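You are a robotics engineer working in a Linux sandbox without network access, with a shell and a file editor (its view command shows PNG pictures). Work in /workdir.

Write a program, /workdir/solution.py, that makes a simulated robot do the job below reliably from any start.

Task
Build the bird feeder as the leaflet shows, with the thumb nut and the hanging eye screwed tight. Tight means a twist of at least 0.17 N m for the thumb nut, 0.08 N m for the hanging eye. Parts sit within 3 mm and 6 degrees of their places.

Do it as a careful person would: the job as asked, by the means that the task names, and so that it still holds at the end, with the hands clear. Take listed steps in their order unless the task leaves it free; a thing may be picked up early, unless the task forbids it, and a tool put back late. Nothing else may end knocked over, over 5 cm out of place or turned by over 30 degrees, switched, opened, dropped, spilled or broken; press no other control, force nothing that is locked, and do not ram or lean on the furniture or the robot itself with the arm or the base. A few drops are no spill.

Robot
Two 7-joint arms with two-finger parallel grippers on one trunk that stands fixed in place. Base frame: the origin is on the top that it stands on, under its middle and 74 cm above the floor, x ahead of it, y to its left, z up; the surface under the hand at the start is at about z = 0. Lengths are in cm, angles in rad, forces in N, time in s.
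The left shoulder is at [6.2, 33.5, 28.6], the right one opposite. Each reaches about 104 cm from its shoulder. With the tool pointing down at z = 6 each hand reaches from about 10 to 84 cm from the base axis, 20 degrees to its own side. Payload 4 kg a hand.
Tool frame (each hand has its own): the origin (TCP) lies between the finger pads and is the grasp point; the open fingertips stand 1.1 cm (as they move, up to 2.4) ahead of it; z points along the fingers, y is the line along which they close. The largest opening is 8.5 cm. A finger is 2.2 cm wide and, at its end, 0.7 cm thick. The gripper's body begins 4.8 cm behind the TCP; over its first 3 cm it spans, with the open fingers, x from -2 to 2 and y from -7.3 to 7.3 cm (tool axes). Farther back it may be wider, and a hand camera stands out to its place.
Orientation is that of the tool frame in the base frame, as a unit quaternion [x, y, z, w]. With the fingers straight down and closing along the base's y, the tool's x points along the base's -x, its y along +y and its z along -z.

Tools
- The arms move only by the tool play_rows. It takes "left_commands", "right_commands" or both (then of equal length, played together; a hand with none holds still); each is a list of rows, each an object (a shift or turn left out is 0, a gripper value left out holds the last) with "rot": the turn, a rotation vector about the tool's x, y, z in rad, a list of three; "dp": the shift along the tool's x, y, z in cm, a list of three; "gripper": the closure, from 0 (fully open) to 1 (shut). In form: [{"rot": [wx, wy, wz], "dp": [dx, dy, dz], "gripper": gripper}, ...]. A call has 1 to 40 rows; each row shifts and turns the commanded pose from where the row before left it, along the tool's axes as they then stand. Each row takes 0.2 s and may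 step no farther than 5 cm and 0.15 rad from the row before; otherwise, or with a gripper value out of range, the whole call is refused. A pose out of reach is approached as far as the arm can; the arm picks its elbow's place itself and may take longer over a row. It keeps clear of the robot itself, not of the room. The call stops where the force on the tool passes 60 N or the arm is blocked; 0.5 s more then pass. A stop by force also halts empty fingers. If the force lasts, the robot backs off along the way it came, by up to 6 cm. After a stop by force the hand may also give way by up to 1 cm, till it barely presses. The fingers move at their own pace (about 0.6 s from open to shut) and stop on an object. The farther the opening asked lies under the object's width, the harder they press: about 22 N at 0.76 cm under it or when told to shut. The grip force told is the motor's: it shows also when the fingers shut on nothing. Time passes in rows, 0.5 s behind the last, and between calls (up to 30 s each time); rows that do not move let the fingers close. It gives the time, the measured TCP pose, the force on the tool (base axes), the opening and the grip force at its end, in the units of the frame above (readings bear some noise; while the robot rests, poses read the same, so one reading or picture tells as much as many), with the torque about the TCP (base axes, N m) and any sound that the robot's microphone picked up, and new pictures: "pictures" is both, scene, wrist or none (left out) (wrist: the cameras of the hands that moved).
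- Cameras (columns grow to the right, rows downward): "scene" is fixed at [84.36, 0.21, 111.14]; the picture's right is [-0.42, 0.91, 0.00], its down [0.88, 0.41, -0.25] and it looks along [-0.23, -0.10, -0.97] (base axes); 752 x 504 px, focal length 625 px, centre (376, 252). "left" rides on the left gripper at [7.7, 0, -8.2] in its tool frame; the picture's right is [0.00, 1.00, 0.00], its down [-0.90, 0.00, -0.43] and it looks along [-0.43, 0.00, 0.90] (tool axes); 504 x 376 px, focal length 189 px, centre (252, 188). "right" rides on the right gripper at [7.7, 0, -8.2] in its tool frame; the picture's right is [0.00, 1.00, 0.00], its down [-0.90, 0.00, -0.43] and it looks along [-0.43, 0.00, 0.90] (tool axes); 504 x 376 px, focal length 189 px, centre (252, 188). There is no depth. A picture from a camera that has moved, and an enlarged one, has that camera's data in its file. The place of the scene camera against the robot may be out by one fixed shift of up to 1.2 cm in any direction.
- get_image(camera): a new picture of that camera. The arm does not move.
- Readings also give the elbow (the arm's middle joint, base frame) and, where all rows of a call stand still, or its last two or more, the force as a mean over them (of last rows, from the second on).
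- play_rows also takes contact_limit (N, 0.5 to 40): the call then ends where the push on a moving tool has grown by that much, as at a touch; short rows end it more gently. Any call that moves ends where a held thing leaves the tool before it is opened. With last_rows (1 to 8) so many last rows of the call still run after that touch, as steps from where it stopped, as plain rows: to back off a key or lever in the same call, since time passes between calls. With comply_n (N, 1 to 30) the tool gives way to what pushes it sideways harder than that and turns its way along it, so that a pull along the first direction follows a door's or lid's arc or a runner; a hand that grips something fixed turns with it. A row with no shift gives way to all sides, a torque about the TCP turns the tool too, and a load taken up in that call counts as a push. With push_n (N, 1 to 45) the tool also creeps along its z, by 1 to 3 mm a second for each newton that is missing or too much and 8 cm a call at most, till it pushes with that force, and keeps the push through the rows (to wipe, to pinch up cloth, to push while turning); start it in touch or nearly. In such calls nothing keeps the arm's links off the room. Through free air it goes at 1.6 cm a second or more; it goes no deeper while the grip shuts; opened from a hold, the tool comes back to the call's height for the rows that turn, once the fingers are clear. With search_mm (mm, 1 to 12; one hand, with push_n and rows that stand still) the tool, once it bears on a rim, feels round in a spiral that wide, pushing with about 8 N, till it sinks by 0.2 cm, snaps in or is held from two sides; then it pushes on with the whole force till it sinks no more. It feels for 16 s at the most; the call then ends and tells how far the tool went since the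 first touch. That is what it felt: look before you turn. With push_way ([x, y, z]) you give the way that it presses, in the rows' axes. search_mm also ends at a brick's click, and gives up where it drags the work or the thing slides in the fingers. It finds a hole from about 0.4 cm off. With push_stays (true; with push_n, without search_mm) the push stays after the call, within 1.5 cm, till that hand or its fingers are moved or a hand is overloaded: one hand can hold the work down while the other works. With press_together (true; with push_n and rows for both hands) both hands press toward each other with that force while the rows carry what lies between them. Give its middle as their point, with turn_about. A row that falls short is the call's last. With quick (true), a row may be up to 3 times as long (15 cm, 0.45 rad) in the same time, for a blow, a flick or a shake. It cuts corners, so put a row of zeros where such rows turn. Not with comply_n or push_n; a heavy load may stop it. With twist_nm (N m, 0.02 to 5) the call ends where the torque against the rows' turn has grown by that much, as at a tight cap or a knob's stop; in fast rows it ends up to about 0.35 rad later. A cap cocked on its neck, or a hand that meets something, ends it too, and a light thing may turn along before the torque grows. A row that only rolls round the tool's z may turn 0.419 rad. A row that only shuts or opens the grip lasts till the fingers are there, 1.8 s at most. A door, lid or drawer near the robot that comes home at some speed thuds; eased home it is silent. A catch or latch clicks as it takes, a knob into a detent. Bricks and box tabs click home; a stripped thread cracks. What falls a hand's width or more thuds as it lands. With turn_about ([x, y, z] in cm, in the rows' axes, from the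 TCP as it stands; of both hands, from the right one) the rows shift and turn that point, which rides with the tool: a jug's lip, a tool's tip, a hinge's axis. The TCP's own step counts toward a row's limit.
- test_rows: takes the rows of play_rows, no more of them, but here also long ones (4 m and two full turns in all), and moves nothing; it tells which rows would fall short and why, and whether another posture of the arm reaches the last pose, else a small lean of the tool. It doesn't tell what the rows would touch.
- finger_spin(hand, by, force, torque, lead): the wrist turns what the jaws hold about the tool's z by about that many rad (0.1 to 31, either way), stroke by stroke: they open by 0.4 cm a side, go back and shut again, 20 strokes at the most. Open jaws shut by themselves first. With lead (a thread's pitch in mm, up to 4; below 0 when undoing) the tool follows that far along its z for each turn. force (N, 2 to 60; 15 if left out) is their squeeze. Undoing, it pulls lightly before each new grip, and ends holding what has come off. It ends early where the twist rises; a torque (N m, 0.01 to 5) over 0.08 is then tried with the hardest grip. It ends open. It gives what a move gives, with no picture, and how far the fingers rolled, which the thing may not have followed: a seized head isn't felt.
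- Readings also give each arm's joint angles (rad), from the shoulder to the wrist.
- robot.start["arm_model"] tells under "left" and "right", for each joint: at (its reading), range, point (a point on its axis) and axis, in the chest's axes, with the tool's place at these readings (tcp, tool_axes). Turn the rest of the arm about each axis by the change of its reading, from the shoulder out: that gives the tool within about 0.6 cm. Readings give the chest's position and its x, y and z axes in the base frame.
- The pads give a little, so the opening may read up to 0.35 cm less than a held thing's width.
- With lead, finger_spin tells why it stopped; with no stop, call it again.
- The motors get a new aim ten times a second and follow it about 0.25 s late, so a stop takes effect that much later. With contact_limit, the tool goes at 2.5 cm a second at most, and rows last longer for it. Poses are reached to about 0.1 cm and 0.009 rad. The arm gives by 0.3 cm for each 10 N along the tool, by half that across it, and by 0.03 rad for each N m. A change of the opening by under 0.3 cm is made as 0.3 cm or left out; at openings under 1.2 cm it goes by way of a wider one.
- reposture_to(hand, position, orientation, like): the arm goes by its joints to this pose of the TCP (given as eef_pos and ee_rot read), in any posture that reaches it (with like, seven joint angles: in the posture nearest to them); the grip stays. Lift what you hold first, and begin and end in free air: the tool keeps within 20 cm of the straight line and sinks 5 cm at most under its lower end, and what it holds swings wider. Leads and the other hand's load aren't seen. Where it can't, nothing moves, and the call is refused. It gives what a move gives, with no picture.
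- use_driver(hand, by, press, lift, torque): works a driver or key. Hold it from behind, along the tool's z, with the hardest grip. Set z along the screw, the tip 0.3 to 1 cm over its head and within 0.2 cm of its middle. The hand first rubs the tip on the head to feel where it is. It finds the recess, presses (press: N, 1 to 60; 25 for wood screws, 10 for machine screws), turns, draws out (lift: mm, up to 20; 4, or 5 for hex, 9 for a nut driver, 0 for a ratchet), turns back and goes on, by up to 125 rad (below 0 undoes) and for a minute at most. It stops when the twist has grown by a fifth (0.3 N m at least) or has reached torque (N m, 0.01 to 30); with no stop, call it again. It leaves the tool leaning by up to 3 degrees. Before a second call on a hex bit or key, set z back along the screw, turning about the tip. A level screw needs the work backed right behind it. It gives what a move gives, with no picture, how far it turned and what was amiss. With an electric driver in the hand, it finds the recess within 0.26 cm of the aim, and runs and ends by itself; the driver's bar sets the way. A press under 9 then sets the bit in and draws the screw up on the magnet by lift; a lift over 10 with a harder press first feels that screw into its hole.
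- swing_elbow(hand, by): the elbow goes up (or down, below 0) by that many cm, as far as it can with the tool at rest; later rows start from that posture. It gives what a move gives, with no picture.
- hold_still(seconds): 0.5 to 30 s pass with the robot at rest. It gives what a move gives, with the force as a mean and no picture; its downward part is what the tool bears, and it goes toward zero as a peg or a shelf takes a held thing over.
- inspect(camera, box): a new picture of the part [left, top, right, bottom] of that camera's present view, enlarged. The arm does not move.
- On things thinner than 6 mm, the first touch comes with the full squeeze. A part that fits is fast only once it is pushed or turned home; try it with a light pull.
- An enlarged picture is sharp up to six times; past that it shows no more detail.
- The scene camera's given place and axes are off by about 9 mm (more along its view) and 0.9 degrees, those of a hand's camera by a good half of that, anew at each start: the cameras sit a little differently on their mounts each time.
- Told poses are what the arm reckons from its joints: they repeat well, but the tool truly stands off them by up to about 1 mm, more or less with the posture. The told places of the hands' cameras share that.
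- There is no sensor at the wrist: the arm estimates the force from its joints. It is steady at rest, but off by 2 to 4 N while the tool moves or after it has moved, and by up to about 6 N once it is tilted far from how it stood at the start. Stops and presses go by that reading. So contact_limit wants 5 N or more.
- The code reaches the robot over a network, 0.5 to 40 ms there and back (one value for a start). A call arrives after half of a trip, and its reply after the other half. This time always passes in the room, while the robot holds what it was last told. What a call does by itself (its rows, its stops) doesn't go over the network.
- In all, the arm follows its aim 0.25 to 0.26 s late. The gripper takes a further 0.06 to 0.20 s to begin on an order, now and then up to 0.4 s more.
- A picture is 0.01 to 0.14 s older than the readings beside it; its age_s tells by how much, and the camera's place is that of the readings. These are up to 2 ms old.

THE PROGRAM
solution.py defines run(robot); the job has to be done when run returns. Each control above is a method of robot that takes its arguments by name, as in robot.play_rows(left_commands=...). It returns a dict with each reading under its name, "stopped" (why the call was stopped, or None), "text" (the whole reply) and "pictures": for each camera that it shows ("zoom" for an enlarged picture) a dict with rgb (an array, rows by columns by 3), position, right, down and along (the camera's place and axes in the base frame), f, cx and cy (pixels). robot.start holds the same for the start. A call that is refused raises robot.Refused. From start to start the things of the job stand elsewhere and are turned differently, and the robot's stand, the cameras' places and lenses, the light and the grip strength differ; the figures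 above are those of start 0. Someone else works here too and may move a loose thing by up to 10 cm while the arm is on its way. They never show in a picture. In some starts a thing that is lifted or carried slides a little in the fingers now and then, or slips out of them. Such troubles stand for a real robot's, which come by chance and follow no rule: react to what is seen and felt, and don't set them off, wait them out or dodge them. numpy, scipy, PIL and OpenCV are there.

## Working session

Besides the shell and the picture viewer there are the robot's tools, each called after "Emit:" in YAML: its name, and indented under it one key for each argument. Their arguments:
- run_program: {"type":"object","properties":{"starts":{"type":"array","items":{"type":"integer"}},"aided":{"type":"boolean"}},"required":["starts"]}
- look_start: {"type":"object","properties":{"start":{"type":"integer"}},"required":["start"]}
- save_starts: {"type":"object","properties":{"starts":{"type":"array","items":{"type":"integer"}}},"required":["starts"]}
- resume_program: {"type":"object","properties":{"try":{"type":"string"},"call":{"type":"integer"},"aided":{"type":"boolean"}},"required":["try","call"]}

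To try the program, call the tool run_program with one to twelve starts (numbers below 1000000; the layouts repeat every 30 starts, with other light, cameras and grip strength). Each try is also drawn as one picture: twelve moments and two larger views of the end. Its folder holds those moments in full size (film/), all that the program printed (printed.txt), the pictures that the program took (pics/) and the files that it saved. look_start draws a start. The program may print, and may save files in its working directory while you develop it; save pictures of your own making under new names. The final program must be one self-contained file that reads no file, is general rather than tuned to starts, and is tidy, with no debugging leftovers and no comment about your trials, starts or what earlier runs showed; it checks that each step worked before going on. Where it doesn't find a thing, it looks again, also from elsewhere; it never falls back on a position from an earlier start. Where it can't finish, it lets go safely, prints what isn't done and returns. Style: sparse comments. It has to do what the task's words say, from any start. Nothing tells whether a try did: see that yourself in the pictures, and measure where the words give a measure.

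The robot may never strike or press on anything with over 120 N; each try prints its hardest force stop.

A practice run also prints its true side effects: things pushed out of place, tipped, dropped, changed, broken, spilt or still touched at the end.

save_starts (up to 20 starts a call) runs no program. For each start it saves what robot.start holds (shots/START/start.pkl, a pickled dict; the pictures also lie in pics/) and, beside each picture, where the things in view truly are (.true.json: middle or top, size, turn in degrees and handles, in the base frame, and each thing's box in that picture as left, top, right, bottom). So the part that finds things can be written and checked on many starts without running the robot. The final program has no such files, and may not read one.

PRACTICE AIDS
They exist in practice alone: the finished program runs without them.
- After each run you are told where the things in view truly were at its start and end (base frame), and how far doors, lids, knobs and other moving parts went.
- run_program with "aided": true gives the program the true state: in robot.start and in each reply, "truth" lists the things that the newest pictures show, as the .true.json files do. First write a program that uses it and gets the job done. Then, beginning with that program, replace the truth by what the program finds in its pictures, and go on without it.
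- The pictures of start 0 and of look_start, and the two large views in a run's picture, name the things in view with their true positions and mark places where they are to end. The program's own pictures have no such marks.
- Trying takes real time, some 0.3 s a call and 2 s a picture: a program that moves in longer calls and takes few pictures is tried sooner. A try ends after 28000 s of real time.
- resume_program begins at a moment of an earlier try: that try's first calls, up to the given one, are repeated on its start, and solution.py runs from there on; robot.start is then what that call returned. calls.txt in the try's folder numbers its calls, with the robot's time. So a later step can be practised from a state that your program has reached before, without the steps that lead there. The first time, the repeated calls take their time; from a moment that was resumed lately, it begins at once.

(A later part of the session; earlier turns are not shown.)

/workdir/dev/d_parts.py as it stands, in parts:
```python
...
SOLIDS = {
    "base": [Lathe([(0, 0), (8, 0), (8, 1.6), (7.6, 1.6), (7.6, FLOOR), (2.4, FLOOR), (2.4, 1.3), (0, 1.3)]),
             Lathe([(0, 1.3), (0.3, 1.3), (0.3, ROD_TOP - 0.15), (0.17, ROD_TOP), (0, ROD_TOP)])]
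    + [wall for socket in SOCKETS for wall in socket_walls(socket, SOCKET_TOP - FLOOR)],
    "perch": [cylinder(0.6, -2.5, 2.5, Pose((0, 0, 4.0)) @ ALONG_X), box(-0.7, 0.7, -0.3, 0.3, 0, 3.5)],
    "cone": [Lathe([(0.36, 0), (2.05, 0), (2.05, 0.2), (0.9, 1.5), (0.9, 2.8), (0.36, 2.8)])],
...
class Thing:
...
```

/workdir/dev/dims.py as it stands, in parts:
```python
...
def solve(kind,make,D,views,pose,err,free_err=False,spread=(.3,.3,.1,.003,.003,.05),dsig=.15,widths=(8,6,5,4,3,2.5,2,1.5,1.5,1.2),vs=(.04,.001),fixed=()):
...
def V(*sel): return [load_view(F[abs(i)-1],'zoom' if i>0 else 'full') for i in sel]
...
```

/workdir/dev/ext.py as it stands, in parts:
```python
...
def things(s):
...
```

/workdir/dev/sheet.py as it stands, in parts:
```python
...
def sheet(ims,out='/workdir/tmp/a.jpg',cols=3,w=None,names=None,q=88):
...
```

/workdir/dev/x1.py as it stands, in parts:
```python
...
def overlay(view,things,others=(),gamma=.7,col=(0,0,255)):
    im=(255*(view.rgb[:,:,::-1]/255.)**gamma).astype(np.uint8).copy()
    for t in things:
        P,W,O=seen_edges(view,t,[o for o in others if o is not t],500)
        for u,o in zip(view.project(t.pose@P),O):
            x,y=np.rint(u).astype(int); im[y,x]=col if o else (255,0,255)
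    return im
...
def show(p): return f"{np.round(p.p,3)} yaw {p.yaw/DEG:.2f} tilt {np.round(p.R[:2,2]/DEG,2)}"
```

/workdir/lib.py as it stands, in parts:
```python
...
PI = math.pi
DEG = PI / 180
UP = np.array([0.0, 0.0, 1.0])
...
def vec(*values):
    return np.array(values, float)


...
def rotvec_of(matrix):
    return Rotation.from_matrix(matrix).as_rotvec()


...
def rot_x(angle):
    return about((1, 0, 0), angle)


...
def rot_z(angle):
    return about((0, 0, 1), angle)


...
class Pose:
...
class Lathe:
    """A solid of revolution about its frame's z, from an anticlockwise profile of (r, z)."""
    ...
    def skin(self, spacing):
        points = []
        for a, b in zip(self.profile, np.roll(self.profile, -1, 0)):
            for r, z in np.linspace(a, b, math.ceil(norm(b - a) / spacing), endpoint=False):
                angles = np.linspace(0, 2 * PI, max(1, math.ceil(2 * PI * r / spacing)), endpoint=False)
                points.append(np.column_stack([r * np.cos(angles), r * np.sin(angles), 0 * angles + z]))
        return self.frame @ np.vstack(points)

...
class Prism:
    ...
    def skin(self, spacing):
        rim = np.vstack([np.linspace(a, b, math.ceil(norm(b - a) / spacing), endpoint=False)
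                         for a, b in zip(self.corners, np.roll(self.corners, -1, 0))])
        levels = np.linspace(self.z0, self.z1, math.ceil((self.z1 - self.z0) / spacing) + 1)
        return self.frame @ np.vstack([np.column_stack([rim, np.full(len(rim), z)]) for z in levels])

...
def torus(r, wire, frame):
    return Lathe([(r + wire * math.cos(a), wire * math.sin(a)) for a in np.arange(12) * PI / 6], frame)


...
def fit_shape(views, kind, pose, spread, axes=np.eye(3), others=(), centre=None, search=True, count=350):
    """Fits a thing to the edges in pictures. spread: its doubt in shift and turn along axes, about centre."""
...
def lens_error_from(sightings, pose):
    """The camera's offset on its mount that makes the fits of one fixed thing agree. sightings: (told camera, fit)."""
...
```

```bash
cd /workdir; cat dev/f_see.py dev/x1.py dev/dims.py dev/sheet.py dev/ext.py dev/t1.py
```

```text
# ---------------------------------------------------------------- fitting shapes to pictures

class View:
    """A picture with its camera; error corrects the camera's told place."""

    def __init__(self, picture, error=None, hand=None):
        self.rgb = np.asarray(picture["rgb"])
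        axes = np.column_stack([picture["right"], picture["down"], picture["along"]])
        self.told = Pose(picture["position"], Rotation.from_matrix(axes).as_matrix())
        self.frame = self.told @ (error or Pose())
        self.f, self.middle = float(picture["f"]), vec(picture["cx"], picture["cy"]) - 0.5
        self.size = vec(*self.rgb.shape[1::-1])
        self.hand = hand
        self.smooth = cv2.GaussianBlur(self.rgb.astype(np.float32), (0, 0), 0.8)

    def project(self, points):
        c = self.frame.local(points)
        return self.f * c[..., :2] / np.maximum(c[..., 2:], 1e-3) + self.middle

    def rays(self, pixels):
        flat = (np.asarray(pixels, float) - self.middle) / self.f
        return np.concatenate([flat, np.ones_like(flat[..., :1])], -1) @ self.frame.R.T

    def on_level(self, pixels, z):
        rays = self.rays(pixels)
        return self.frame.p + rays * (z - self.frame.p[2]) / np.minimum(rays[..., 2:], -1e-3)

    def scale(self, point):
        """Pixels to the centimetre at a point."""
        return self.f / max(self.frame.local(point)[2], 1.0)

    def shows(self, points, border=2):
        pixels = self.project(points)
        return (pixels > border).all(-1) & (pixels < self.size - 1 - border).all(-1) & (self.frame.local(points)[..., 2] > 1)

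    def sample(self, image, pixels):
        pixels = np.asarray(pixels, np.float32)
        return cv2.remap(image, pixels[..., 0], pixels[..., 1], cv2.INTER_LINEAR, borderMode=cv2.BORDER_REPLICATE)

    def unhidden(self, points, things):
        """Which points have a free line to the camera."""
        to_eye = self.frame.p - points
        length = np.linalg.norm(to_eye, axis=1)
        free, gone, live = np.ones(len(points), bool), np.full(len(points), 0.08), np.arange(len(points))
        things = [thing for thing in things if thing.kind != "tube"]
        while len(live):
            here = points[live] + to_eye[live] * (gone[live] / length[live])[:, None]
            within = 1.5 + gone[live].min() / 4
            distance = np.min([np.full(len(live), within)] + [thing.distance(here, within) for thing in things], 0)
            if self.hand:
                distance = np.minimum(distance, distance_to(self.hand[1], self.hand[0].local(here), within + 0.1) - 0.06)
            free[live[distance < -0.015]] = False
            gone[live] += np.maximum(distance, 0.07 + 0.05 * gone[live])
            live = live[free[live] & (gone[live] < length[live] - 2)]
        return free

    def edge_profiles(self, pixels, normals, reach):
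        """The strength of edges across each normal, at whole pixels from -reach to reach."""
        steps = np.arange(-reach - 0.5, reach + 1)[None, :, None] * normals[:, None]
        along = normals[:, None, ::-1] * vec(1, -1)
        colours = sum(self.sample(self.smooth, pixels[:, None] + steps + k * along) for k in (-2.0, 0.0, 2.0)) / 3
        slope = np.linalg.norm(np.diff(colours, axis=1), axis=2)
        return slope, slope / np.sqrt(20 + colours.mean(2)[:, 1:] + colours.mean(2)[:, :-1])


def model_edges(kind, eye, spacing):
    return [np.concatenate(part) for part in zip(*(solid.edges(eye, spacing) for solid in SOLIDS[kind]))]


def seen_edges(view, thing, others, count):
    """Edge points of a thing that a view shows, in the thing's frame, with their directions."""
    spacing = max(4 / view.scale(thing.centre), 0.06)
    points, ways, outline = model_edges(thing.kind, thing.pose.local(view.frame.p), spacing)
    keep = np.flatnonzero(view.shows(thing.pose @ points, 4))
    keep = keep[np.linspace(0, len(keep) - 1, min(len(keep), 2 * count)).astype(int)]
    keep = keep[view.unhidden(thing.pose @ points[keep], [thing] + others)]
    return points[keep], ways[keep], outline[keep]


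def edge_motion(view, points, ways, centre):
    """Pixels and normals of edge points, and their motion across the edge with a shift and a turn about centre."""
    pixels = view.project(points)
    along = unit(view.project(points + 0.01 * ways) - pixels)
    normals = along[:, ::-1] * vec(1, -1)
    c = view.frame.local(points)
    slope = view.f / c[:, 2:] * np.column_stack([normals, -(normals * c[:, :2]).sum(1) / c[:, 2]]) @ view.frame.R.T
    return pixels, normals, np.hstack([slope, np.cross(points - centre, slope)])


def strongest_edges(view, pixels, normals, width):
    """The offset of the likeliest edge from each pixel, and how clear it is (0 to 1)."""
    reach = math.ceil(2.5 * width) + 1
    slope, strength = view.edge_profiles(pixels, normals, reach)
    offsets = np.arange(-reach + 1, reach)
    left, middle, right = slope[:, :-2], slope[:, 1:-1], slope[:, 2:]
    clear = (strength / (strength + 0.3))[:, 1:-1] * (middle >= left) * (middle > right)
    best = np.argmax(clear ** 2 * np.exp(-0.5 * (offsets / width) ** 2), 1)
    rows = np.arange(len(best))
    a, b, c = left[rows, best], middle[rows, best], right[rows, best]
    return offsets[best] + np.clip(0.5 * (a - c) / np.minimum(a - 2 * b + c, -1e-6), -0.5, 0.5), clear[rows, best]


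@dataclass
class Fit:
    pose: Pose
    support: float = 0.0
    count: int = 0
    centre: np.ndarray = None
    information: np.ndarray = field(default_factory=lambda: np.zeros((6, 6)))


def fit_shape(views, kind, pose, spread, axes=np.eye(3), others=(), centre=None, search=True, count=350):
    """Fits a thing to the edges in pictures. spread: its doubt in shift and turn along axes, about centre."""
    centre = pose @ BOUNDS[kind][0] if centre is None else centre
    basis = np.kron(np.eye(2), axes) * spread
    others = [thing for thing in others if thing.kind != "trunk"]
    x = np.zeros(6)

    def posed(x):
        twist = basis @ x
        return pose.turned(twist[3:], centre).shifted(twist[:3])

    def in_views(x, edges):
        now, pivot = posed(x), centre + (basis @ x)[:3]
        for view, (points, ways, _) in zip(views, edges):
            if len(points):
                pixels, normals, motion = edge_motion(view, now @ points, ways @ now.R.T, pivot)
                yield view, pixels, normals, motion @ basis

    random = np.random.default_rng(0)
    for size in (1.0, 0.3) if search else ():
        edges = [seen_edges(view, Thing(kind, posed(x)), others, count // 2) for view in views]
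        profiles = []
        for view, pixels, normals, motion in in_views(x, edges):
            typical = np.median(np.linalg.norm(motion, axis=1)) * size
            reach = int(np.clip(3.5 * typical, 5, 120))
            strength = view.edge_profiles(pixels, normals, reach)[1]
            profiles.append(((strength / (strength + 0.3)).astype(np.float32), motion, reach, typical))
        if not profiles:
            return Fit(pose)
        mean, scatter = np.zeros(6), np.eye(6) * size ** 2
        for blur in (0.14, 0.1, 0.07, 0.04):
            trials = np.vstack([mean, random.multivariate_normal(mean, scatter * 1.5, 1500)])
            score = -0.002 * ((x + trials) ** 2).sum(1)
            for strength, motion, reach, typical in profiles:
                soft = cv2.dilate(strength, np.ones((1, 1 + 2 * int(blur * typical)), np.uint8))
                soft = cv2.GaussianBlur(soft, (0, 1), max(0.6, blur * typical / 2))
                index = np.clip(np.rint(trials @ motion.T).astype(int) + reach, 0, 2 * reach)
                score += soft[np.arange(len(soft)), index].sum(1) / sum(len(p[0]) for p in profiles)
            elite = trials[np.argsort(-score)[:25]]
            mean, scatter = elite[:3].mean(0), np.cov(elite.T) + np.eye(6) * (blur * size / 3) ** 2
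        x = x + mean
    for width, fresh in ((4, True), (2.5, False), (1.5, True), (1.2, False)):
        if fresh:
            edges = [seen_edges(view, Thing(kind, posed(x)), others, count) for view in views]
        found = [(*strongest_edges(view, pixels, normals, width), motion) for view, pixels, normals, motion in in_views(x, edges)]
        if not found:
            return Fit(pose)
        offsets, clear, motion = (np.concatenate(part) for part in zip(*found))
        step = np.zeros(6)
        for _ in range(6):
            weight = 0.3 * clear ** 2 / (1 + ((offsets - motion @ step) / (0.6 * width)) ** 2) ** 2
            normal = motion.T @ (motion * weight[:, None])
            step = np.linalg.solve(normal + np.eye(6), motion.T @ (weight * offsets) - x)
        x = x + step
    support = np.mean(np.clip(clear / 0.55, 0, 1) ** 2 * (np.abs(offsets - motion @ step) < 1.3))
    back = np.linalg.inv(basis)
    return Fit(posed(x), float(support), len(offsets), centre + (basis @ x)[:3], back.T @ normal @ back)


def lens_error_from(sightings, pose):
    """The camera's offset on its mount that makes the fits of one fixed thing agree. sightings: (told camera, fit)."""
    arm_noise = np.diag([0.04] * 3 + [0.0008] * 3) ** 2
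    terms = []
    for told, used, fit in sightings:
        lever = np.eye(6)
        lever[:3, 3:] = np.cross(fit.centre - told.p, np.eye(3))
        doubt = np.linalg.inv(fit.information + 1e-6 * np.eye(6)) + lever @ arm_noise @ lever.T
        terms.append((told, used.inverse(), fit, np.linalg.inv(np.linalg.cholesky(doubt))))

    def unpack(x):
        return Pose(x[:3], turn(x[3:6])), Pose(pose.p + x[6:9], turn(x[9:]) @ pose.R)

    def misfit(x):
        error, true = unpack(x)
        out = [x[:3] / 0.5, x[3:6] / 0.012, [true.p[2] / 0.1], true.R[:2, 2] / 0.002]
        for told, back, fit, weights in terms:
            moved = told @ error @ back
            seen = moved @ fit.pose
            pivot = fit.pose.local(fit.centre)
            out.append(weights @ np.concatenate([seen @ pivot - true @ pivot, rotvec_of(seen.R @ true.R.T)]))
        return np.concatenate(out)

    result = least_squares(misfit, np.zeros(12), loss="soft_l1", f_scale=2.0, x_scale=([0.1] * 3 + [0.002] * 3) * 2)
    return *unpack(result.x), float(np.sqrt(np.mean(result.fun ** 2)))


import pickle, time, json
NAMES={'feeder base':'base','perch':'perch','seed cone':'cone','port ring':'ring','seed tube':'tube','feeder roof':'roof','thumb nut':'nut','hanging eye':'eye','leaflet':'leaflet','perch holder':'holder'}
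def from_truth(T):
    out=[]
    for t in T:
        k=NAMES[t['name']]; R=rot_z(t['yaw']*DEG)
        if t['tilt']: R=R@rot_x(t['tilt']*DEG)
        out.append(Thing(k,Pose(np.array(t['centre'])-R@vec(0,0,t['size'][2]/2),R)))
        if not t['tilt']: out[-1].pose.p[2]=t['foot_top_z'][0]
    return out
def overlay(view,things,others=(),gamma=.7,col=(0,0,255)):
    im=(255*(view.rgb[:,:,::-1]/255.)**gamma).astype(np.uint8).copy()
    for t in things:
        P,W,O=seen_edges(view,t,[o for o in others if o is not t],500)
        for u,o in zip(view.project(t.pose@P),O):
            x,y=np.rint(u).astype(int); im[y,x]=col if o else (255,0,255)
    return im
def fingers(gap):
    p,r=hand_solids(gap); return p+r[:7]
def load_view(fn,which='zoom',err=None):
    d=pickle.load(open(fn,'rb')); return View(d[which],err,(Pose(*d['pose']),fingers(d['gap'])))
def truth_of(s):
    import sys; sys.path.insert(0,'/workdir/dev'); import ext
    return from_truth(ext.things(s%30))
def show(p): return f"{np.round(p.p,3)} yaw {p.yaw/DEG:.2f} tilt {np.round(p.R[:2,2]/DEG,2)}"
import sys,glob; sys.path[:0]=['/workdir','/workdir/dev']
import lib
from lib import *; from sheet import *
def solve(kind,make,D,views,pose,err,free_err=False,spread=(.3,.3,.1,.003,.003,.05),dsig=.15,widths=(8,6,5,4,3,2.5,2,1.5,1.5,1.2),vs=(.04,.001),fixed=()):
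    keys=[k for k in D if k not in fixed]; D=dict(D); D0=dict(D); nv=len(views); n=12+len(keys)+6*nv
    pert=[np.zeros(6) for _ in views]; tot=np.zeros(n)
    sig=np.r_[spread,([.5]*3+[.01]*3) if free_err else [1e-6]*6,[dsig]*len(keys),([vs[0]]*3+[vs[1]]*3)*nv]
    for w in widths:
        A=[];b=[];C=[]
        for i,v in enumerate(views):
            v.frame=v.told@err@Pose(pert[i][:3],turn(pert[i][3:]))
            SOLIDS[kind]=make(**D); th=Thing(kind,pose); eye=pose.local(v.frame.p); sp=max(4/v.scale(th.centre),.06)*1.0137
            P,W,O=model_edges(kind,eye,sp)
            keep=np.flatnonzero(v.shows(pose@P,4)); keep=keep[np.linspace(0,len(keep)-1,min(len(keep),1200)).astype(int)]
            keep=keep[v.unhidden(pose@P[keep],[th])]
            px,nr,M=edge_motion(v,pose@P[keep],W[keep]@pose.R.T,th.centre)
            _,_,Mc=edge_motion(v,pose@P[keep],W[keep]@pose.R.T,v.frame.p)
            Mc=-Mc@np.kron(np.eye(2),v.frame.R)
            J=np.zeros((len(keep),n)); J[:,:6]=M; J[:,6:12]=Mc; J[:,12+len(keys)+6*i:][:,:6]=Mc
            for j,k in enumerate(keys):
                for e in (1e-5,-1e-5):
                    SOLIDS[kind]=make(**{**D,k:D[k]+e}); P2=model_edges(kind,eye,sp)[0]
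                    if len(P2)==len(P) and np.abs(P2-P).max()<1e-2: J[:,12+j]=((P2-P)[keep]@pose.R.T*M[:,:3]).sum(1)/e; break
            o,c=strongest_edges(v,px,nr,w); A.append(J);b.append(o);C.append(c)
        ns=np.cumsum([len(x) for x in b])[:-1]
        A=np.vstack(A)*sig;b=np.concatenate(b);C=np.concatenate(C); st=np.zeros(n)
        for _ in range(8):
            wt=.3*C**2/(1+((b-A@st)/(.6*w))**2)**2; N=A.T@(A*wt[:,None])+np.eye(n); st=np.linalg.solve(N,A.T@(wt*b)-tot)
        tot+=st; d=st*sig; res=b-A@st
        pose=pose.turned(d[3:6],Thing(kind,pose).centre).shifted(d[:3]); err=err@Pose(d[6:9],turn(d[9:12]))
        for j,k in enumerate(keys): D[k]+=d[12+j]
        for i in range(nv): pert[i]=pert[i]+d[12+len(keys)+6*i:][:6]
    sd=np.sqrt(np.diag(np.linalg.inv(N)))*sig
    print(kind,show(pose),{k:f'{D[k]:.3f}±{sd[12+j]:.3f}' for j,k in enumerate(keys)})
    print('   support',[round(np.mean(np.abs(r)<1.2),2) for r in np.split(res,ns)])
    if free_err: print('err',np.round(err.p,3),np.round(rotvec_of(err.R)/DEG,3),np.round(sd[6:12],4),'pert',np.round(np.std(pert,0),4))
    SOLIDS[kind]=make(**D)
    return pose,err,D
F=sorted(glob.glob('/workdir/runs/009_start1/v*.pkl')); T=truth_of(1); G=lambda k:[t for t in T if t.kind==k]
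def V(*sel): return [load_view(F[abs(i)-1],'zoom' if i>0 else 'full') for i in sel]
def mkbase(R,Ri,H,fl,br,bh,rr,top,ch,cr,sr,st,ix,iy,ox,oy):
    S=[Lathe([(0,0),(R,0),(R,H),(Ri,H),(Ri,fl),(br,fl),(br,bh),(0,bh)]),Lathe([(0,bh),(rr,bh),(rr,top-ch),(cr,top),(0,top)])]
    for a in PI/4+np.arange(4)*PI/2:
        f=Pose(sr*heading(a),rot_z(a+PI/2))
        for s in (f,f@Pose(R=rot_z(PI))): S+=[box(ix,ox,-oy,oy,fl,st,s),box(-ix,ix,iy,oy,fl,st,s)]
    return S
if __name__=='__main__':
    views=V(1,2,3,4,5,6,-7,7,-8,8,-9,9,11,13,16); b=G('base')[0]
    S=[]
    for v in V(1,3,5,-7,-8,-9,11,13,16):
        f=fit_shape([v],'base',b.pose,[.5,.5,.5,.01,.01,.02]); S.append((v.told,v.frame,f))
    err,pose,rms=lens_error_from(S,b.pose); print(np.round(err.p,3),np.round(rotvec_of(err.R)/DEG,3),show(pose),rms)
    D=dict(R=8,Ri=7.6,H=1.8,fl=.8,br=2.4,bh=1.3,rr=.3,top=22.5,ch=.15,cr=.17,sr=6.2,st=2.1,ix=.75,iy=.35,ox=1.05,oy=.65)
    for k in range(2): pose,err,D=solve('base',mkbase,D,views,pose,err,True,fixed=('top',))
    pickle.dump((err.p,err.R),open('/workdir/tmp/err1.pkl','wb'))
    sheet([overlay(views[i],[Thing('base',pose)]) for i in (0,1,7,12,13,14)])
import cv2,numpy as np
def sheet(ims,out='/workdir/tmp/a.jpg',cols=3,w=None,names=None,q=88):
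    ims=[i.copy() for i in ims]
    if w: ims=[cv2.resize(i,(w,round(i.shape[0]*w/i.shape[1])),interpolation=cv2.INTER_AREA) for i in ims]
    H=max(i.shape[0] for i in ims); W=max(i.shape[1] for i in ims)
    ims=[cv2.copyMakeBorder(i,0,H-i.shape[0],0,W-i.shape[1],0) for i in ims]
    for i,n in zip(ims,names or []): cv2.putText(i,str(n),(4,16),0,.5,(0,0,255),1,16)
    while len(ims)%cols: ims.append(0*ims[0])
    cv2.imwrite(out,np.vstack([np.hstack(ims[i:i+cols]) for i in range(0,len(ims),cols)]),[1,q])
import json,pickle,numpy as np
def things(s):
    th={}
    for k in (s,s+30):
        for c in ['scene','left','right']:
            try: T=json.load(open(f'/workdir/shots/{k}/pics/000_{c}.true.json'))['things']
            except: continue
            for t in T:
                if not any(o['name']==t['name'] and np.linalg.norm(np.subtract(o['centre'],t['centre']))<1.5 for o in th.values()): th[len(th)]=t
    return list(th.values())
if __name__=='__main__':
  for s in range(30):
    T=things(s); out=[]
    for t in T:
        c=np.array(t['centre'][:2]); dl=np.linalg.norm(c-[6,33]); dr=np.linalg.norm(c-[6,-33]); do=np.linalg.norm(c)
        if t['name'] not in('leaflet','perch holder') and (min(dl,dr)>70 or min(dl,dr)<24 or do<20 or c[0]<12): out.append(f"{t['name'][-5:]}{c.round().tolist()} {dl:.0f}/{dr:.0f}")
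    print(s,len(T),out)
def run(robot):
    rig=Rig(robot); T=robot.start['truth']; rig.things+=from_truth(T['things'] if isinstance(T,dict) else T)
    oc=rig.call; n=[0]
    def call(c,**k):
        r=oc(c,**k); 
        if c=='reposture_to': print('   reposture',r['time'])
        return r
    rig.call=call
    L,R=rig.arms['left'],rig.arms['right']
    def shoot(a,name,P,rad):
        p=rig.call('get_image',camera=a.name)['pictures'][a.name]
        d=P-p['position']; z=d@p['along']; u=p['cx']+p['f']*(d@p['right'])/z; v=p['cy']+p['f']*(d@p['down'])/z
        h=max(p['f']*rad/z,31)
        q=rig.call('inspect',camera=a.name,box=[int(max(0,u-h*1.34)),int(max(0,v-h)),int(min(504,u+h*1.34)),int(min(376,v+h))])['pictures']['zoom']
        n[0]+=1; pickle.dump(dict(full=p,zoom=q,pose=(a.pose.p,a.pose.R),hand=a.name,gap=a.gap),open(f'v{n[0]:02d}_{name}.pkl','wb'))
        print(n[0],name,a.name,rig.state['time'],np.round(a.pose.local(p['position']),2),np.round(a.pose.R.T@p['along'],4),np.round(a.pose.R.T@p['right'],4))
    def view(a,name,P,rad,poses):
        for pose in poses:
            legs=[Leg(pose)]
            if not a.tool_clear([pose],legs[0]): continue
            try: a.travel(legs)
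            except Blocked as e: print(name,e); continue
            shoot(a,name,P,rad); return
        print('no view',name)
    G=lambda k:[t for t in rig.things if t.kind==k]
    R.park()
    b=G('base')[0]; B=b.pose.p
    for yaw in (PI,PI-2.1,PI-4.2):
        view(L,'base',B+2*UP,10,[Pose(B+27*UP,tool_axes(yaw))])
        shoot(L,'tip',B+22*UP,1.5)
    for yaw in (2.2,.8,3.5):
        view(L,'tiplean',B+21*UP,2.2,[Pose(B+25*UP,tool_axes(yaw,36*DEG))])
    for k in range(4):
        S=(b.pose@SOCKETS[k]).p; yaw=bearing(S-B)
        view(L,'sock',S+1*UP,2.0,[Pose(S+7.5*UP,tool_axes(yaw+d,l*DEG)) for d,l in ((0,25 if k%2 else 36),(0,20),(.4,30))])
        shoot(L,'basenear',B+2*UP,9)
    for t in G('cone')+G('nut')+G('ring')[:1]+G('tube')[1:]+G('perch')[:1]+G('eye')+G('holder')+G('roof'):
        a=L if t.kind not in('roof','eye') else R
        if t.kind=='eye': L.park()
        if t.kind=='holder': R.park()
        if t.kind=='roof': L.park()
        P=t.centre if t.kind!='perch' else t.pose.p+2.3*UP; rad=dict(roof=6.5,holder=10,perch=3.4).get(t.kind,BOUNDS[t.kind][1]*1.15)
        if t.kind=='eye': rad=2.6
        top=(t.pose@SKINS[t.kind])[:,2].max()
        y0=bearing(a.chain.shoulder-P)
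        view(a,t.kind+'_top',P,rad,[Pose(vec(*P[:2],top+5+(rad>6)*6)-6*heading(y0+d),tool_axes(y0+d)) for d in (0,1,-1,2,-2,3)])
        for dd in (0,1.3):
          view(a,t.kind+'_side',P,rad,[Pose(vec(*P[:2],h)+(1+rad*.5)*heading(y0+d+dd),tool_axes(y0+d+dd,45*DEG)) for h in (max(3.5,top+1),top+4) for d in (0,.4,-.4,1,-1,2,-2,3)])
```

```bash
cd /workdir; ls runs/009_start1/*.pkl | tail -12; cat > tmp/s.py <<'E'
import sys; sys.path[:0]=['/workdir','/workdir/dev']
from dims import *
ims=[(255*(v.rgb[:,:,::-1]/255.)**.7).astype(np.uint8) for v in V(32,33,34,35,36,37)]
sheet(ims)
print([ (t.kind,show(t.pose)) for t in T if t.kind in('eye','roof','holder','leaflet')])
E
python3 tmp/s.py
```

```text
runs/009_start1/v26_tube_top.pkl
runs/009_start1/v27_tube_side.pkl
runs/009_start1/v28_tube_side.pkl
runs/009_start1/v29_perch_top.pkl
runs/009_start1/v30_perch_side.pkl
runs/009_start1/v31_perch_side.pkl
runs/009_start1/v32_eye_top.pkl
runs/009_start1/v33_eye_side.pkl
runs/009_start1/v34_holder_side.pkl
runs/009_start1/v35_roof_top.pkl
runs/009_start1/v36_roof_side.pkl
runs/009_start1/v37_roof_side.pkl
[('roof', '[ 64.9 -42.6   0. ] yaw -79.00 tilt [0. 0.]'), ('eye', '[73.674 -7.341  1.403] yaw 173.00 tilt [ 6.64 54.09]'), ('leaflet', '[ 37.8 -47.8   0. ] yaw 126.00 tilt [0. 0.]'), ('holder', '[ 62.1 -20.8   0. ] yaw 119.00 tilt [0. 0.]')]
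```

View /workdir/tmp/a.jpg

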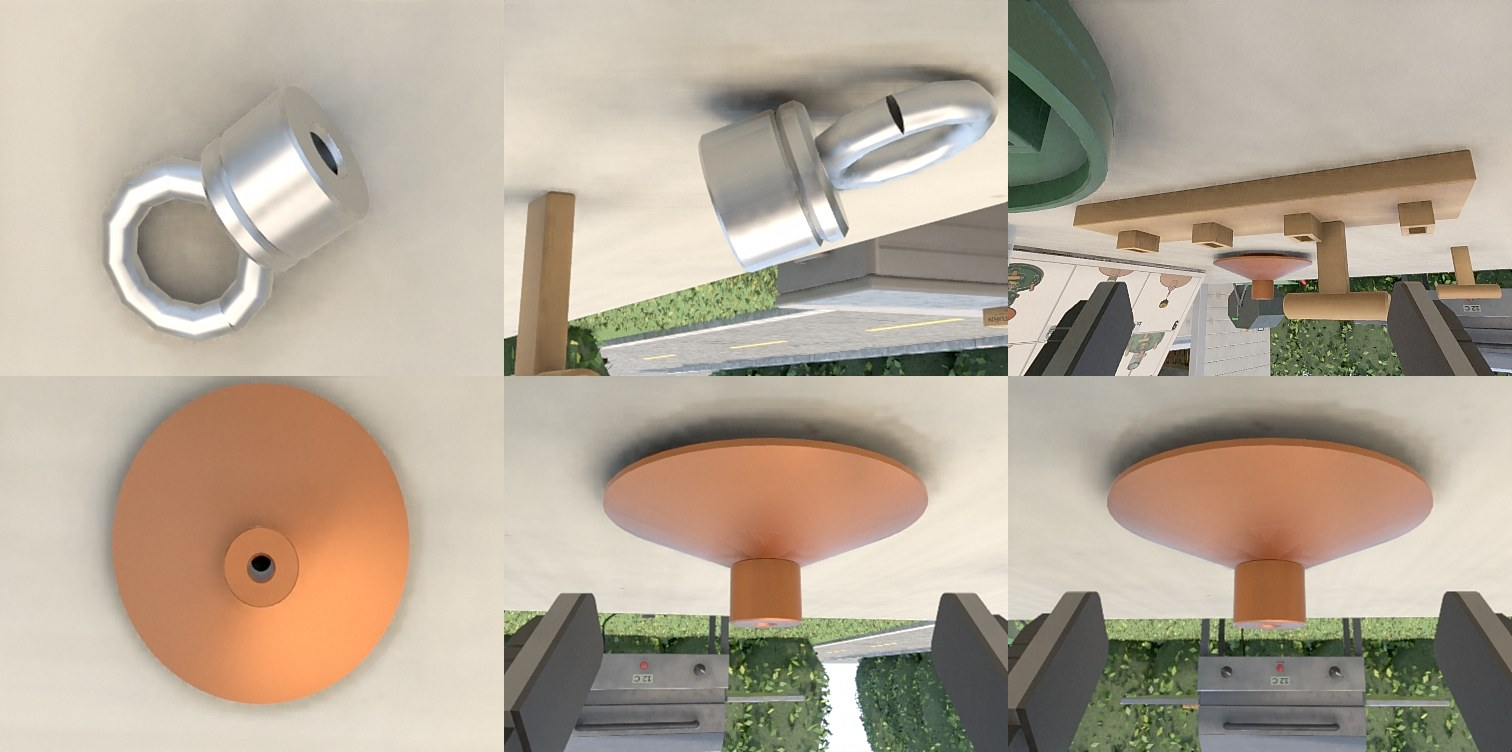

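View /workdir/start0/pics/000_scene.png

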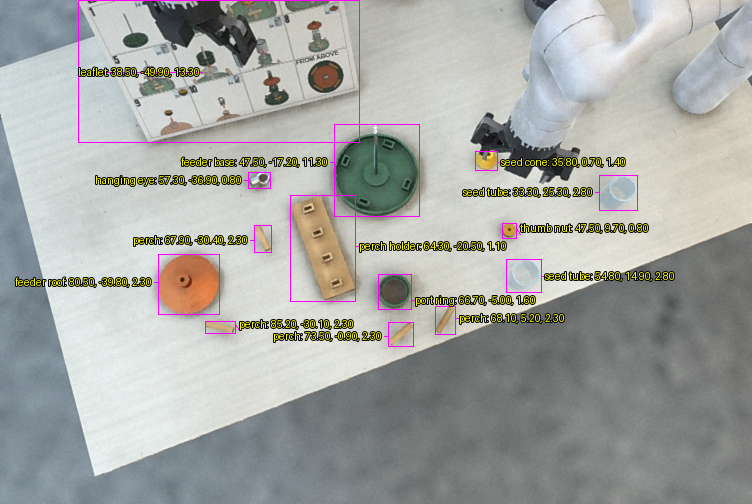

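```bash
cd /workdir; cat > tmp/s.py <<'E'
import sys; sys.path[:0]=['/workdir','/workdir/dev']
from dims import *
views=V(35,36,37,-35,-36,-37); r=G('roof')[0]
S=[]
for v in views:
    f=fit_shape([v],'roof',r.pose,[.7,.7,.7,.01,.01,.001]); S.append((v.told,v.frame,f)); print(show(f.pose),f.support)
err,pose,rms=lens_error_from(S,r.pose); print(np.round(err.p,3),np.round(rotvec_of(err.R)/DEG,3),show(pose),rms)
def mk(R,z0,z1,kr,kz,H,b): return [Lathe([(b,z0),(R,z0),(R,z1),(kr,kz),(kr,H),(b,H)])]
D=dict(R=5.5,z0=.4,z1=.6,kr=1.2,kz=2.7,H=4.6,b=.4)
pose=r.pose
for k in range(3): pose,err,D=solve('roof',mk,D,views,pose,err,True,spread=(.05,.05,.03,.003,.003,.001),fixed=('H',),dsig=.3)
pickle.dump((err.p,err.R),open('/workdir/tmp/err1r.pkl','wb'))
ims=[overlay(views[i],[Thing('roof',pose)]) for i in (0,1,2)]
views=V(32,33)
for v in views: v.frame=v.told@err
e=G('eye')[0]
best=None
for yaw in np.arange(0,360,30):
    R=rot_z(yaw*DEG)@rot_x(108*DEG); p=Pose(vec(73.67,-7.34,0)+0*UP,R)
    c=[t for t in __import__('ext').things(1) if t['name']=='hanging eye'][0]
    p=Pose(np.array(c['centre'])-R@vec(0,0,1.95),R)
    f=fit_shape(views,'eye',p,[.3,.3,.1,.03,.03,.2]); print(yaw,round(f.support,2),show(f.pose))
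    if not best or f.support>best.support: best=f
print(c)
def mke(R,H,b,ch,g0,g1,gr,rr,w,rz): return [Lathe([(b,0),(R-ch,0),(R,ch),(R,H-ch),(R-ch,H),(0,H),(0,1.),(b,1.)]),torus(rr,w,Pose((0,0,rz),rot_x(PI/2)))]
D=dict(R=1,H=1.6,b=.33,ch=.08,g0=1.1,g1=1.3,gr=.9,rr=1.2,w=.28,rz=2.45); pose=best.pose
for k in range(3): pose,_,D=solve('eye',mke,D,views,pose,err,False,spread=(.1,.1,.1,.03,.03,.05),fixed=('g0','g1','gr'),dsig=.15)
print(pose.R, (pose@np.vstack([s.skin(.05) for s in SOLIDS['eye']]))[:,2].min())
ims+=[overlay(v,[Thing('eye',pose)]) for v in views]
sheet(ims)
E
python3 tmp/s.py
```

```text
[ 64.644 -42.391   0.294] yaw -79.00 tilt [0.15 0.32] 0.8974594473838806
[ 64.965 -42.28    0.242] yaw -79.00 tilt [-0.21  0.2 ] 0.7525006532669067
[ 65.066 -42.296   0.255] yaw -79.00 tilt [-0.14  0.25] 0.7866240739822388
[ 64.653 -42.442   0.277] yaw -79.00 tilt [-0.04  0.06] 0.9875442981719971
[ 64.947 -42.278   0.238] yaw -79.00 tilt [-0.07  0.05] 0.7365347146987915
[ 65.054 -42.296   0.249] yaw -79.00 tilt [-0.01  0.08] 0.7540695071220398
[-0.291 -0.172  0.224] [-0.042 -0.275  0.294] [ 6.4881e+01 -4.2665e+01  1.9000e-02] yaw -7.38 tilt [-0.06  0.04] 0.3531472872679575
roof [ 6.4908e+01 -4.2656e+01  1.1000e-02] yaw -79.00 tilt [-0.09  0.15] {'R': '5.471±0.025', 'z0': '0.390±0.024', 'z1': '0.593±0.023', 'kr': '1.176±0.009', 'kz': '2.304±0.018', 'b': '0.373±0.017'}
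   support [np.float64(0.92), np.float64(0.92), np.float64(0.92), np.float64(1.0), np.float64(0.88), np.float64(0.88)]
err [-0.32  -0.153  0.341] [ 0.062 -0.11   0.054] [0.0883 0.0519 0.0799 0.0023 0.0049 0.0034] pert [0.0083 0.0068 0.0122 0.0002 0.0001 0.0001]
roof [ 6.4912e+01 -4.2681e+01  1.7000e-02] yaw -79.00 tilt [-0.1   0.22] {'R': '5.480±0.025', 'z0': '0.379±0.024', 'z1': '0.582±0.023', 'kr': '1.178±0.009', 'kz': '2.294±0.018', 'b': '0.372±0.018'}
   support [np.float64(0.92), np.float64(0.92), np.float64(0.91), np.float64(1.0), np.float64(0.89), np.float64(0.88)]
err [-0.347 -0.157  0.322] [ 0.058 -0.069 -0.011] [0.0881 0.0521 0.0799 0.0023 0.0049 0.0034] pert [0.0076 0.0059 0.009  0.0001 0.0001 0.0001]
roof [ 6.4914e+01 -4.2693e+01  2.0000e-02] yaw -79.00 tilt [-0.1   0.26] {'R': '5.484±0.025', 'z0': '0.371±0.024', 'z1': '0.575±0.023', 'kr': '1.180±0.009', 'kz': '2.287±0.018', 'b': '0.370±0.018'}
   support [np.float64(0.92), np.float64(0.92), np.float64(0.91), np.float64(1.0), np.float64(0.9), np.float64(0.88)]
err [-0.357 -0.159  0.315] [ 0.058 -0.054 -0.051] [0.0881 0.0522 0.0799 0.0023 0.0049 0.0035] pert [0.0074 0.0055 0.0083 0.0001 0.0001 0.0001]
0 0.26 [74.083 -4.05   1.303] yaw -4.38 tilt [ -4.08 -55.4 ]
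30 0.28 [73.514 -4.251  1.342] yaw 16.19 tilt [ 15.26 -52.47]
60 0.27 [72.179 -4.458  1.551] yaw 60.02 tilt [ 47.26 -27.35]
90 0.26 [71.634 -5.811  1.234] yaw 107.45 tilt [52.21 16.32]
120 0.3 [72.272 -6.495  1.165] yaw 124.66 tilt [45.21 30.8 ]
150 0.41 [73.307 -7.345  1.211] yaw 166.19 tilt [13.31 52.22]
180 0.53 [73.78  -7.454  1.08 ] yaw 172.99 tilt [ 6.26 54.04]
210 0.3 [74.993 -7.156  1.343] yaw -154.40 tilt [-23.76  48.1 ]
240 0.27 [75.53  -6.847  1.303] yaw -138.48 tilt [-35.59  39.47]
270 0.26 [75.143 -5.22   1.298] yaw -82.06 tilt [-53.91  -7.52]
300 0.25 [74.87  -4.69   1.363] yaw -53.33 tilt [-43.84 -32.42]
330 0.26 [74.673 -4.39   1.36 ] yaw -31.40 tilt [-28.15 -46.36]
{'name': 'hanging eye', 'centre': [73.9, -5.5, 0.8], 'size': [3.0, 2.0, 3.9], 'yaw': 173.0, 'tilt': 108, 'foot_top_z': [-0.8, 2.3], 'box': [438, 349, 466, 368]}
eye [73.758 -7.448  1.066] yaw 171.98 tilt [ 7.68 53.8 ] {'R': '1.006±0.005', 'H': '1.460±0.008', 'b': '0.229±0.022', 'ch': '0.001±0.005', 'rr': '1.080±0.006', 'w': '0.283±0.003', 'rz': '2.549±0.012'}
   support [np.float64(0.62), np.float64(0.83)]
eye [73.756 -7.446  1.063] yaw 171.51 tilt [ 7.72 53.83] {'R': '1.006±0.005', 'H': '1.458±0.009', 'b': '0.153±0.032', 'ch': '0.000±0.005', 'rr': '1.081±0.006', 'w': '0.255±0.004', 'rz': '2.595±0.012'}
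   support [np.float64(0.63), np.float64(0.72)]
eye [73.754 -7.444  1.061] yaw 171.47 tilt [ 7.73 53.84] {'R': '1.006±0.005', 'H': '1.457±0.009', 'b': '0.123±0.035', 'ch': '0.000±0.005', 'rr': '1.080±0.006', 'w': '0.252±0.004', 'rz': '2.596±0.012'}
   support [np.float64(0.62), np.float64(0.71)]
[[-0.98874384  0.06475051  0.13488136]
 [ 0.14837317  0.30828051  0.93965341]
 [ 0.01926174  0.9490893  -0.3144177 ]] -0.3520314151427768
```

View /workdir/tmp/a.jpg

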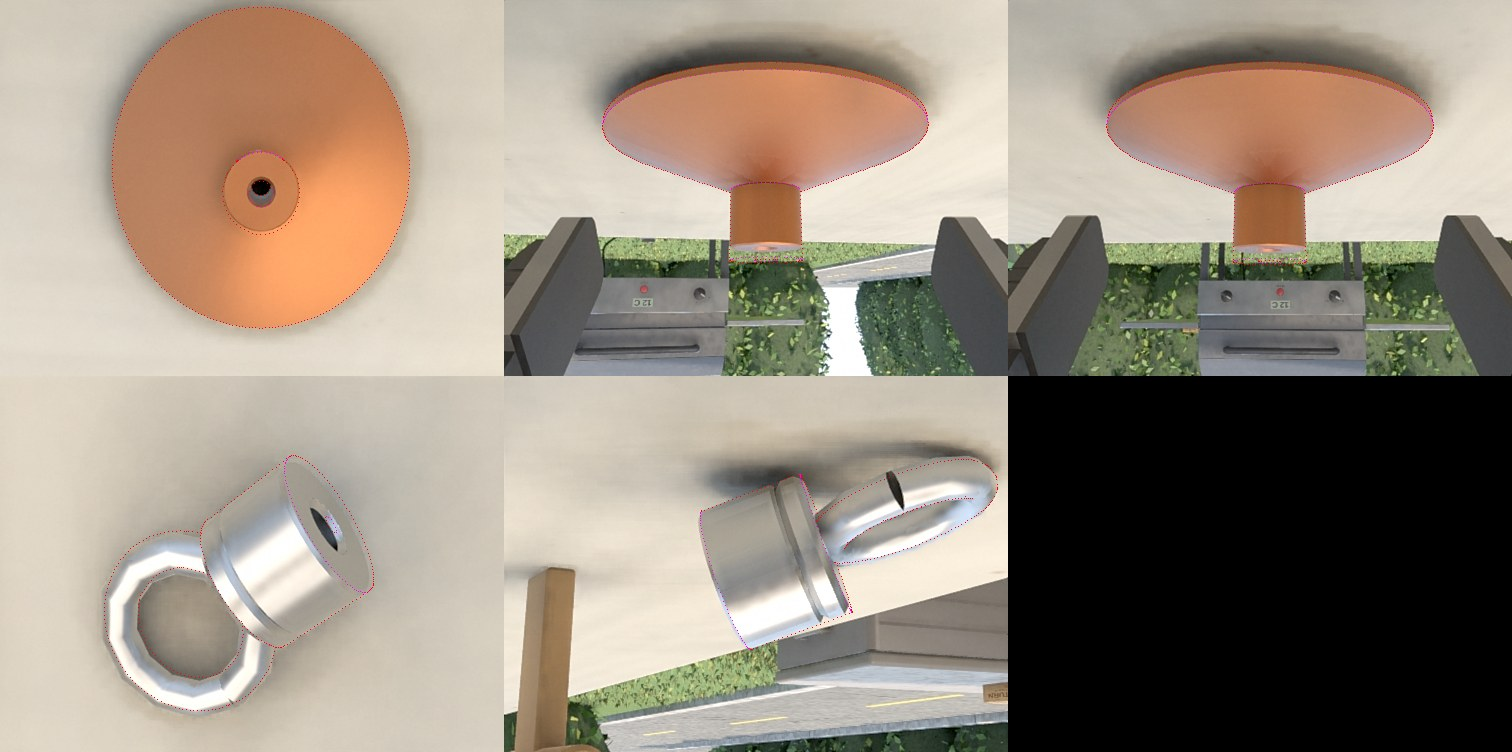

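```bash
cd /workdir; sed -i 's/D=dict(R=5.5,z0=.4,z1=.6,kr=1.2,kz=2.7,H=4.6,b=.4)/D=dict(R=5.5,z0=.75,z1=.95,kr=1.2,kz=2.65,H=4.6,b=.4); err=err@Pose(vec(0,-.2,-.3))/; s/for yaw in np.arange(0,360,30)/for yaw in (173,)/' tmp/s.py; sed -i "s/^D=dict(R=1,H=1.6.*/D=dict(R=1,H=1.5,b=.3,ch=.02,g0=1.1,g1=1.3,gr=.9,rr=1.1,w=.28,rz=2.5); pose=best.pose/" tmp/s.py; python3 tmp/s.py | tail -22
```

```text
[ 65.054 -42.296   0.249] yaw -79.00 tilt [-0.01  0.08] 0.7540695071220398
[-0.291 -0.172  0.224] [-0.042 -0.275  0.294] [ 6.4881e+01 -4.2665e+01  1.9000e-02] yaw -7.38 tilt [-0.06  0.04] 0.3531472872679575
roof [ 6.4906e+01 -4.2651e+01  1.0000e-02] yaw -79.00 tilt [-0.09  0.15] {'R': '5.471±0.025', 'z0': '0.594±0.024', 'z1': '0.594±0.023', 'kr': '1.176±0.009', 'kz': '2.305±0.018', 'b': '0.359±0.020'}
   support [np.float64(0.91), np.float64(0.91), np.float64(0.92), np.float64(1.0), np.float64(0.92), np.float64(0.93)]
err [-0.316 -0.155  0.344] [ 0.05  -0.112  0.064] [0.0898 0.0523 0.0799 0.0023 0.005  0.0035] pert [0.0084 0.0072 0.0117 0.0002 0.0001 0.0001]
roof [ 6.4910e+01 -4.2676e+01  1.6000e-02] yaw -79.00 tilt [-0.1   0.22] {'R': '5.479±0.025', 'z0': '0.575±0.024', 'z1': '0.575±0.023', 'kr': '1.179±0.009', 'kz': '2.288±0.018', 'b': '0.357±0.020'}
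   support [np.float64(0.92), np.float64(0.91), np.float64(0.92), np.float64(1.0), np.float64(0.93), np.float64(0.92)]
err [-0.344 -0.167  0.333] [ 0.038 -0.067 -0.004] [0.0887 0.0524 0.0799 0.0023 0.0049 0.0034] pert [0.0078 0.0067 0.009  0.0001 0.0001 0.0001]
roof [ 6.4913e+01 -4.2687e+01  1.9000e-02] yaw -79.00 tilt [-0.09  0.25] {'R': '5.482±0.025', 'z0': '0.568±0.024', 'z1': '0.568±0.023', 'kr': '1.180±0.009', 'kz': '2.281±0.018', 'b': '0.356±0.019'}
   support [np.float64(0.91), np.float64(0.91), np.float64(0.92), np.float64(1.0), np.float64(0.94), np.float64(0.92)]
err [-0.353 -0.169  0.327] [ 0.038 -0.055 -0.042] [0.0887 0.0524 0.0798 0.0023 0.0049 0.0035] pert [0.0076 0.0065 0.0081 0.0001 0.0001 0.0001]
173 0.53 [73.773 -7.453  1.071] yaw 172.78 tilt [ 6.49 54.03]
{'name': 'hanging eye', 'centre': [73.9, -5.5, 0.8], 'size': [3.0, 2.0, 3.9], 'yaw': 173.0, 'tilt': 108, 'foot_top_z': [-0.8, 2.3], 'box': [438, 349, 466, 368]}
eye [73.753 -7.445  1.057] yaw 171.50 tilt [ 7.7  53.84] {'R': '1.005±0.005', 'H': '1.456±0.009', 'b': '0.197±0.034', 'ch': '0.000±0.005', 'rr': '1.081±0.006', 'w': '0.254±0.004', 'rz': '2.592±0.012'}
   support [np.float64(0.63), np.float64(0.72)]
eye [73.753 -7.444  1.055] yaw 171.47 tilt [ 7.73 53.84] {'R': '1.005±0.005', 'H': '1.457±0.009', 'b': '0.143±0.032', 'ch': '0.000±0.005', 'rr': '1.080±0.006', 'w': '0.253±0.004', 'rz': '2.595±0.012'}
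   support [np.float64(0.62), np.float64(0.7)]
eye [73.75  -7.442  1.053] yaw 171.45 tilt [ 7.73 53.84] {'R': '1.005±0.005', 'H': '1.455±0.008', 'b': '0.115±0.034', 'ch': '0.000±0.005', 'rr': '1.079±0.006', 'w': '0.251±0.004', 'rz': '2.595±0.012'}
   support [np.float64(0.64), np.float64(0.69)]
[[-0.98869601  0.06524077  0.13499572]
 [ 0.14862788  0.30787906  0.93974477]
 [ 0.01974732  0.94918603 -0.31409539]] -0.3580589067530051
```

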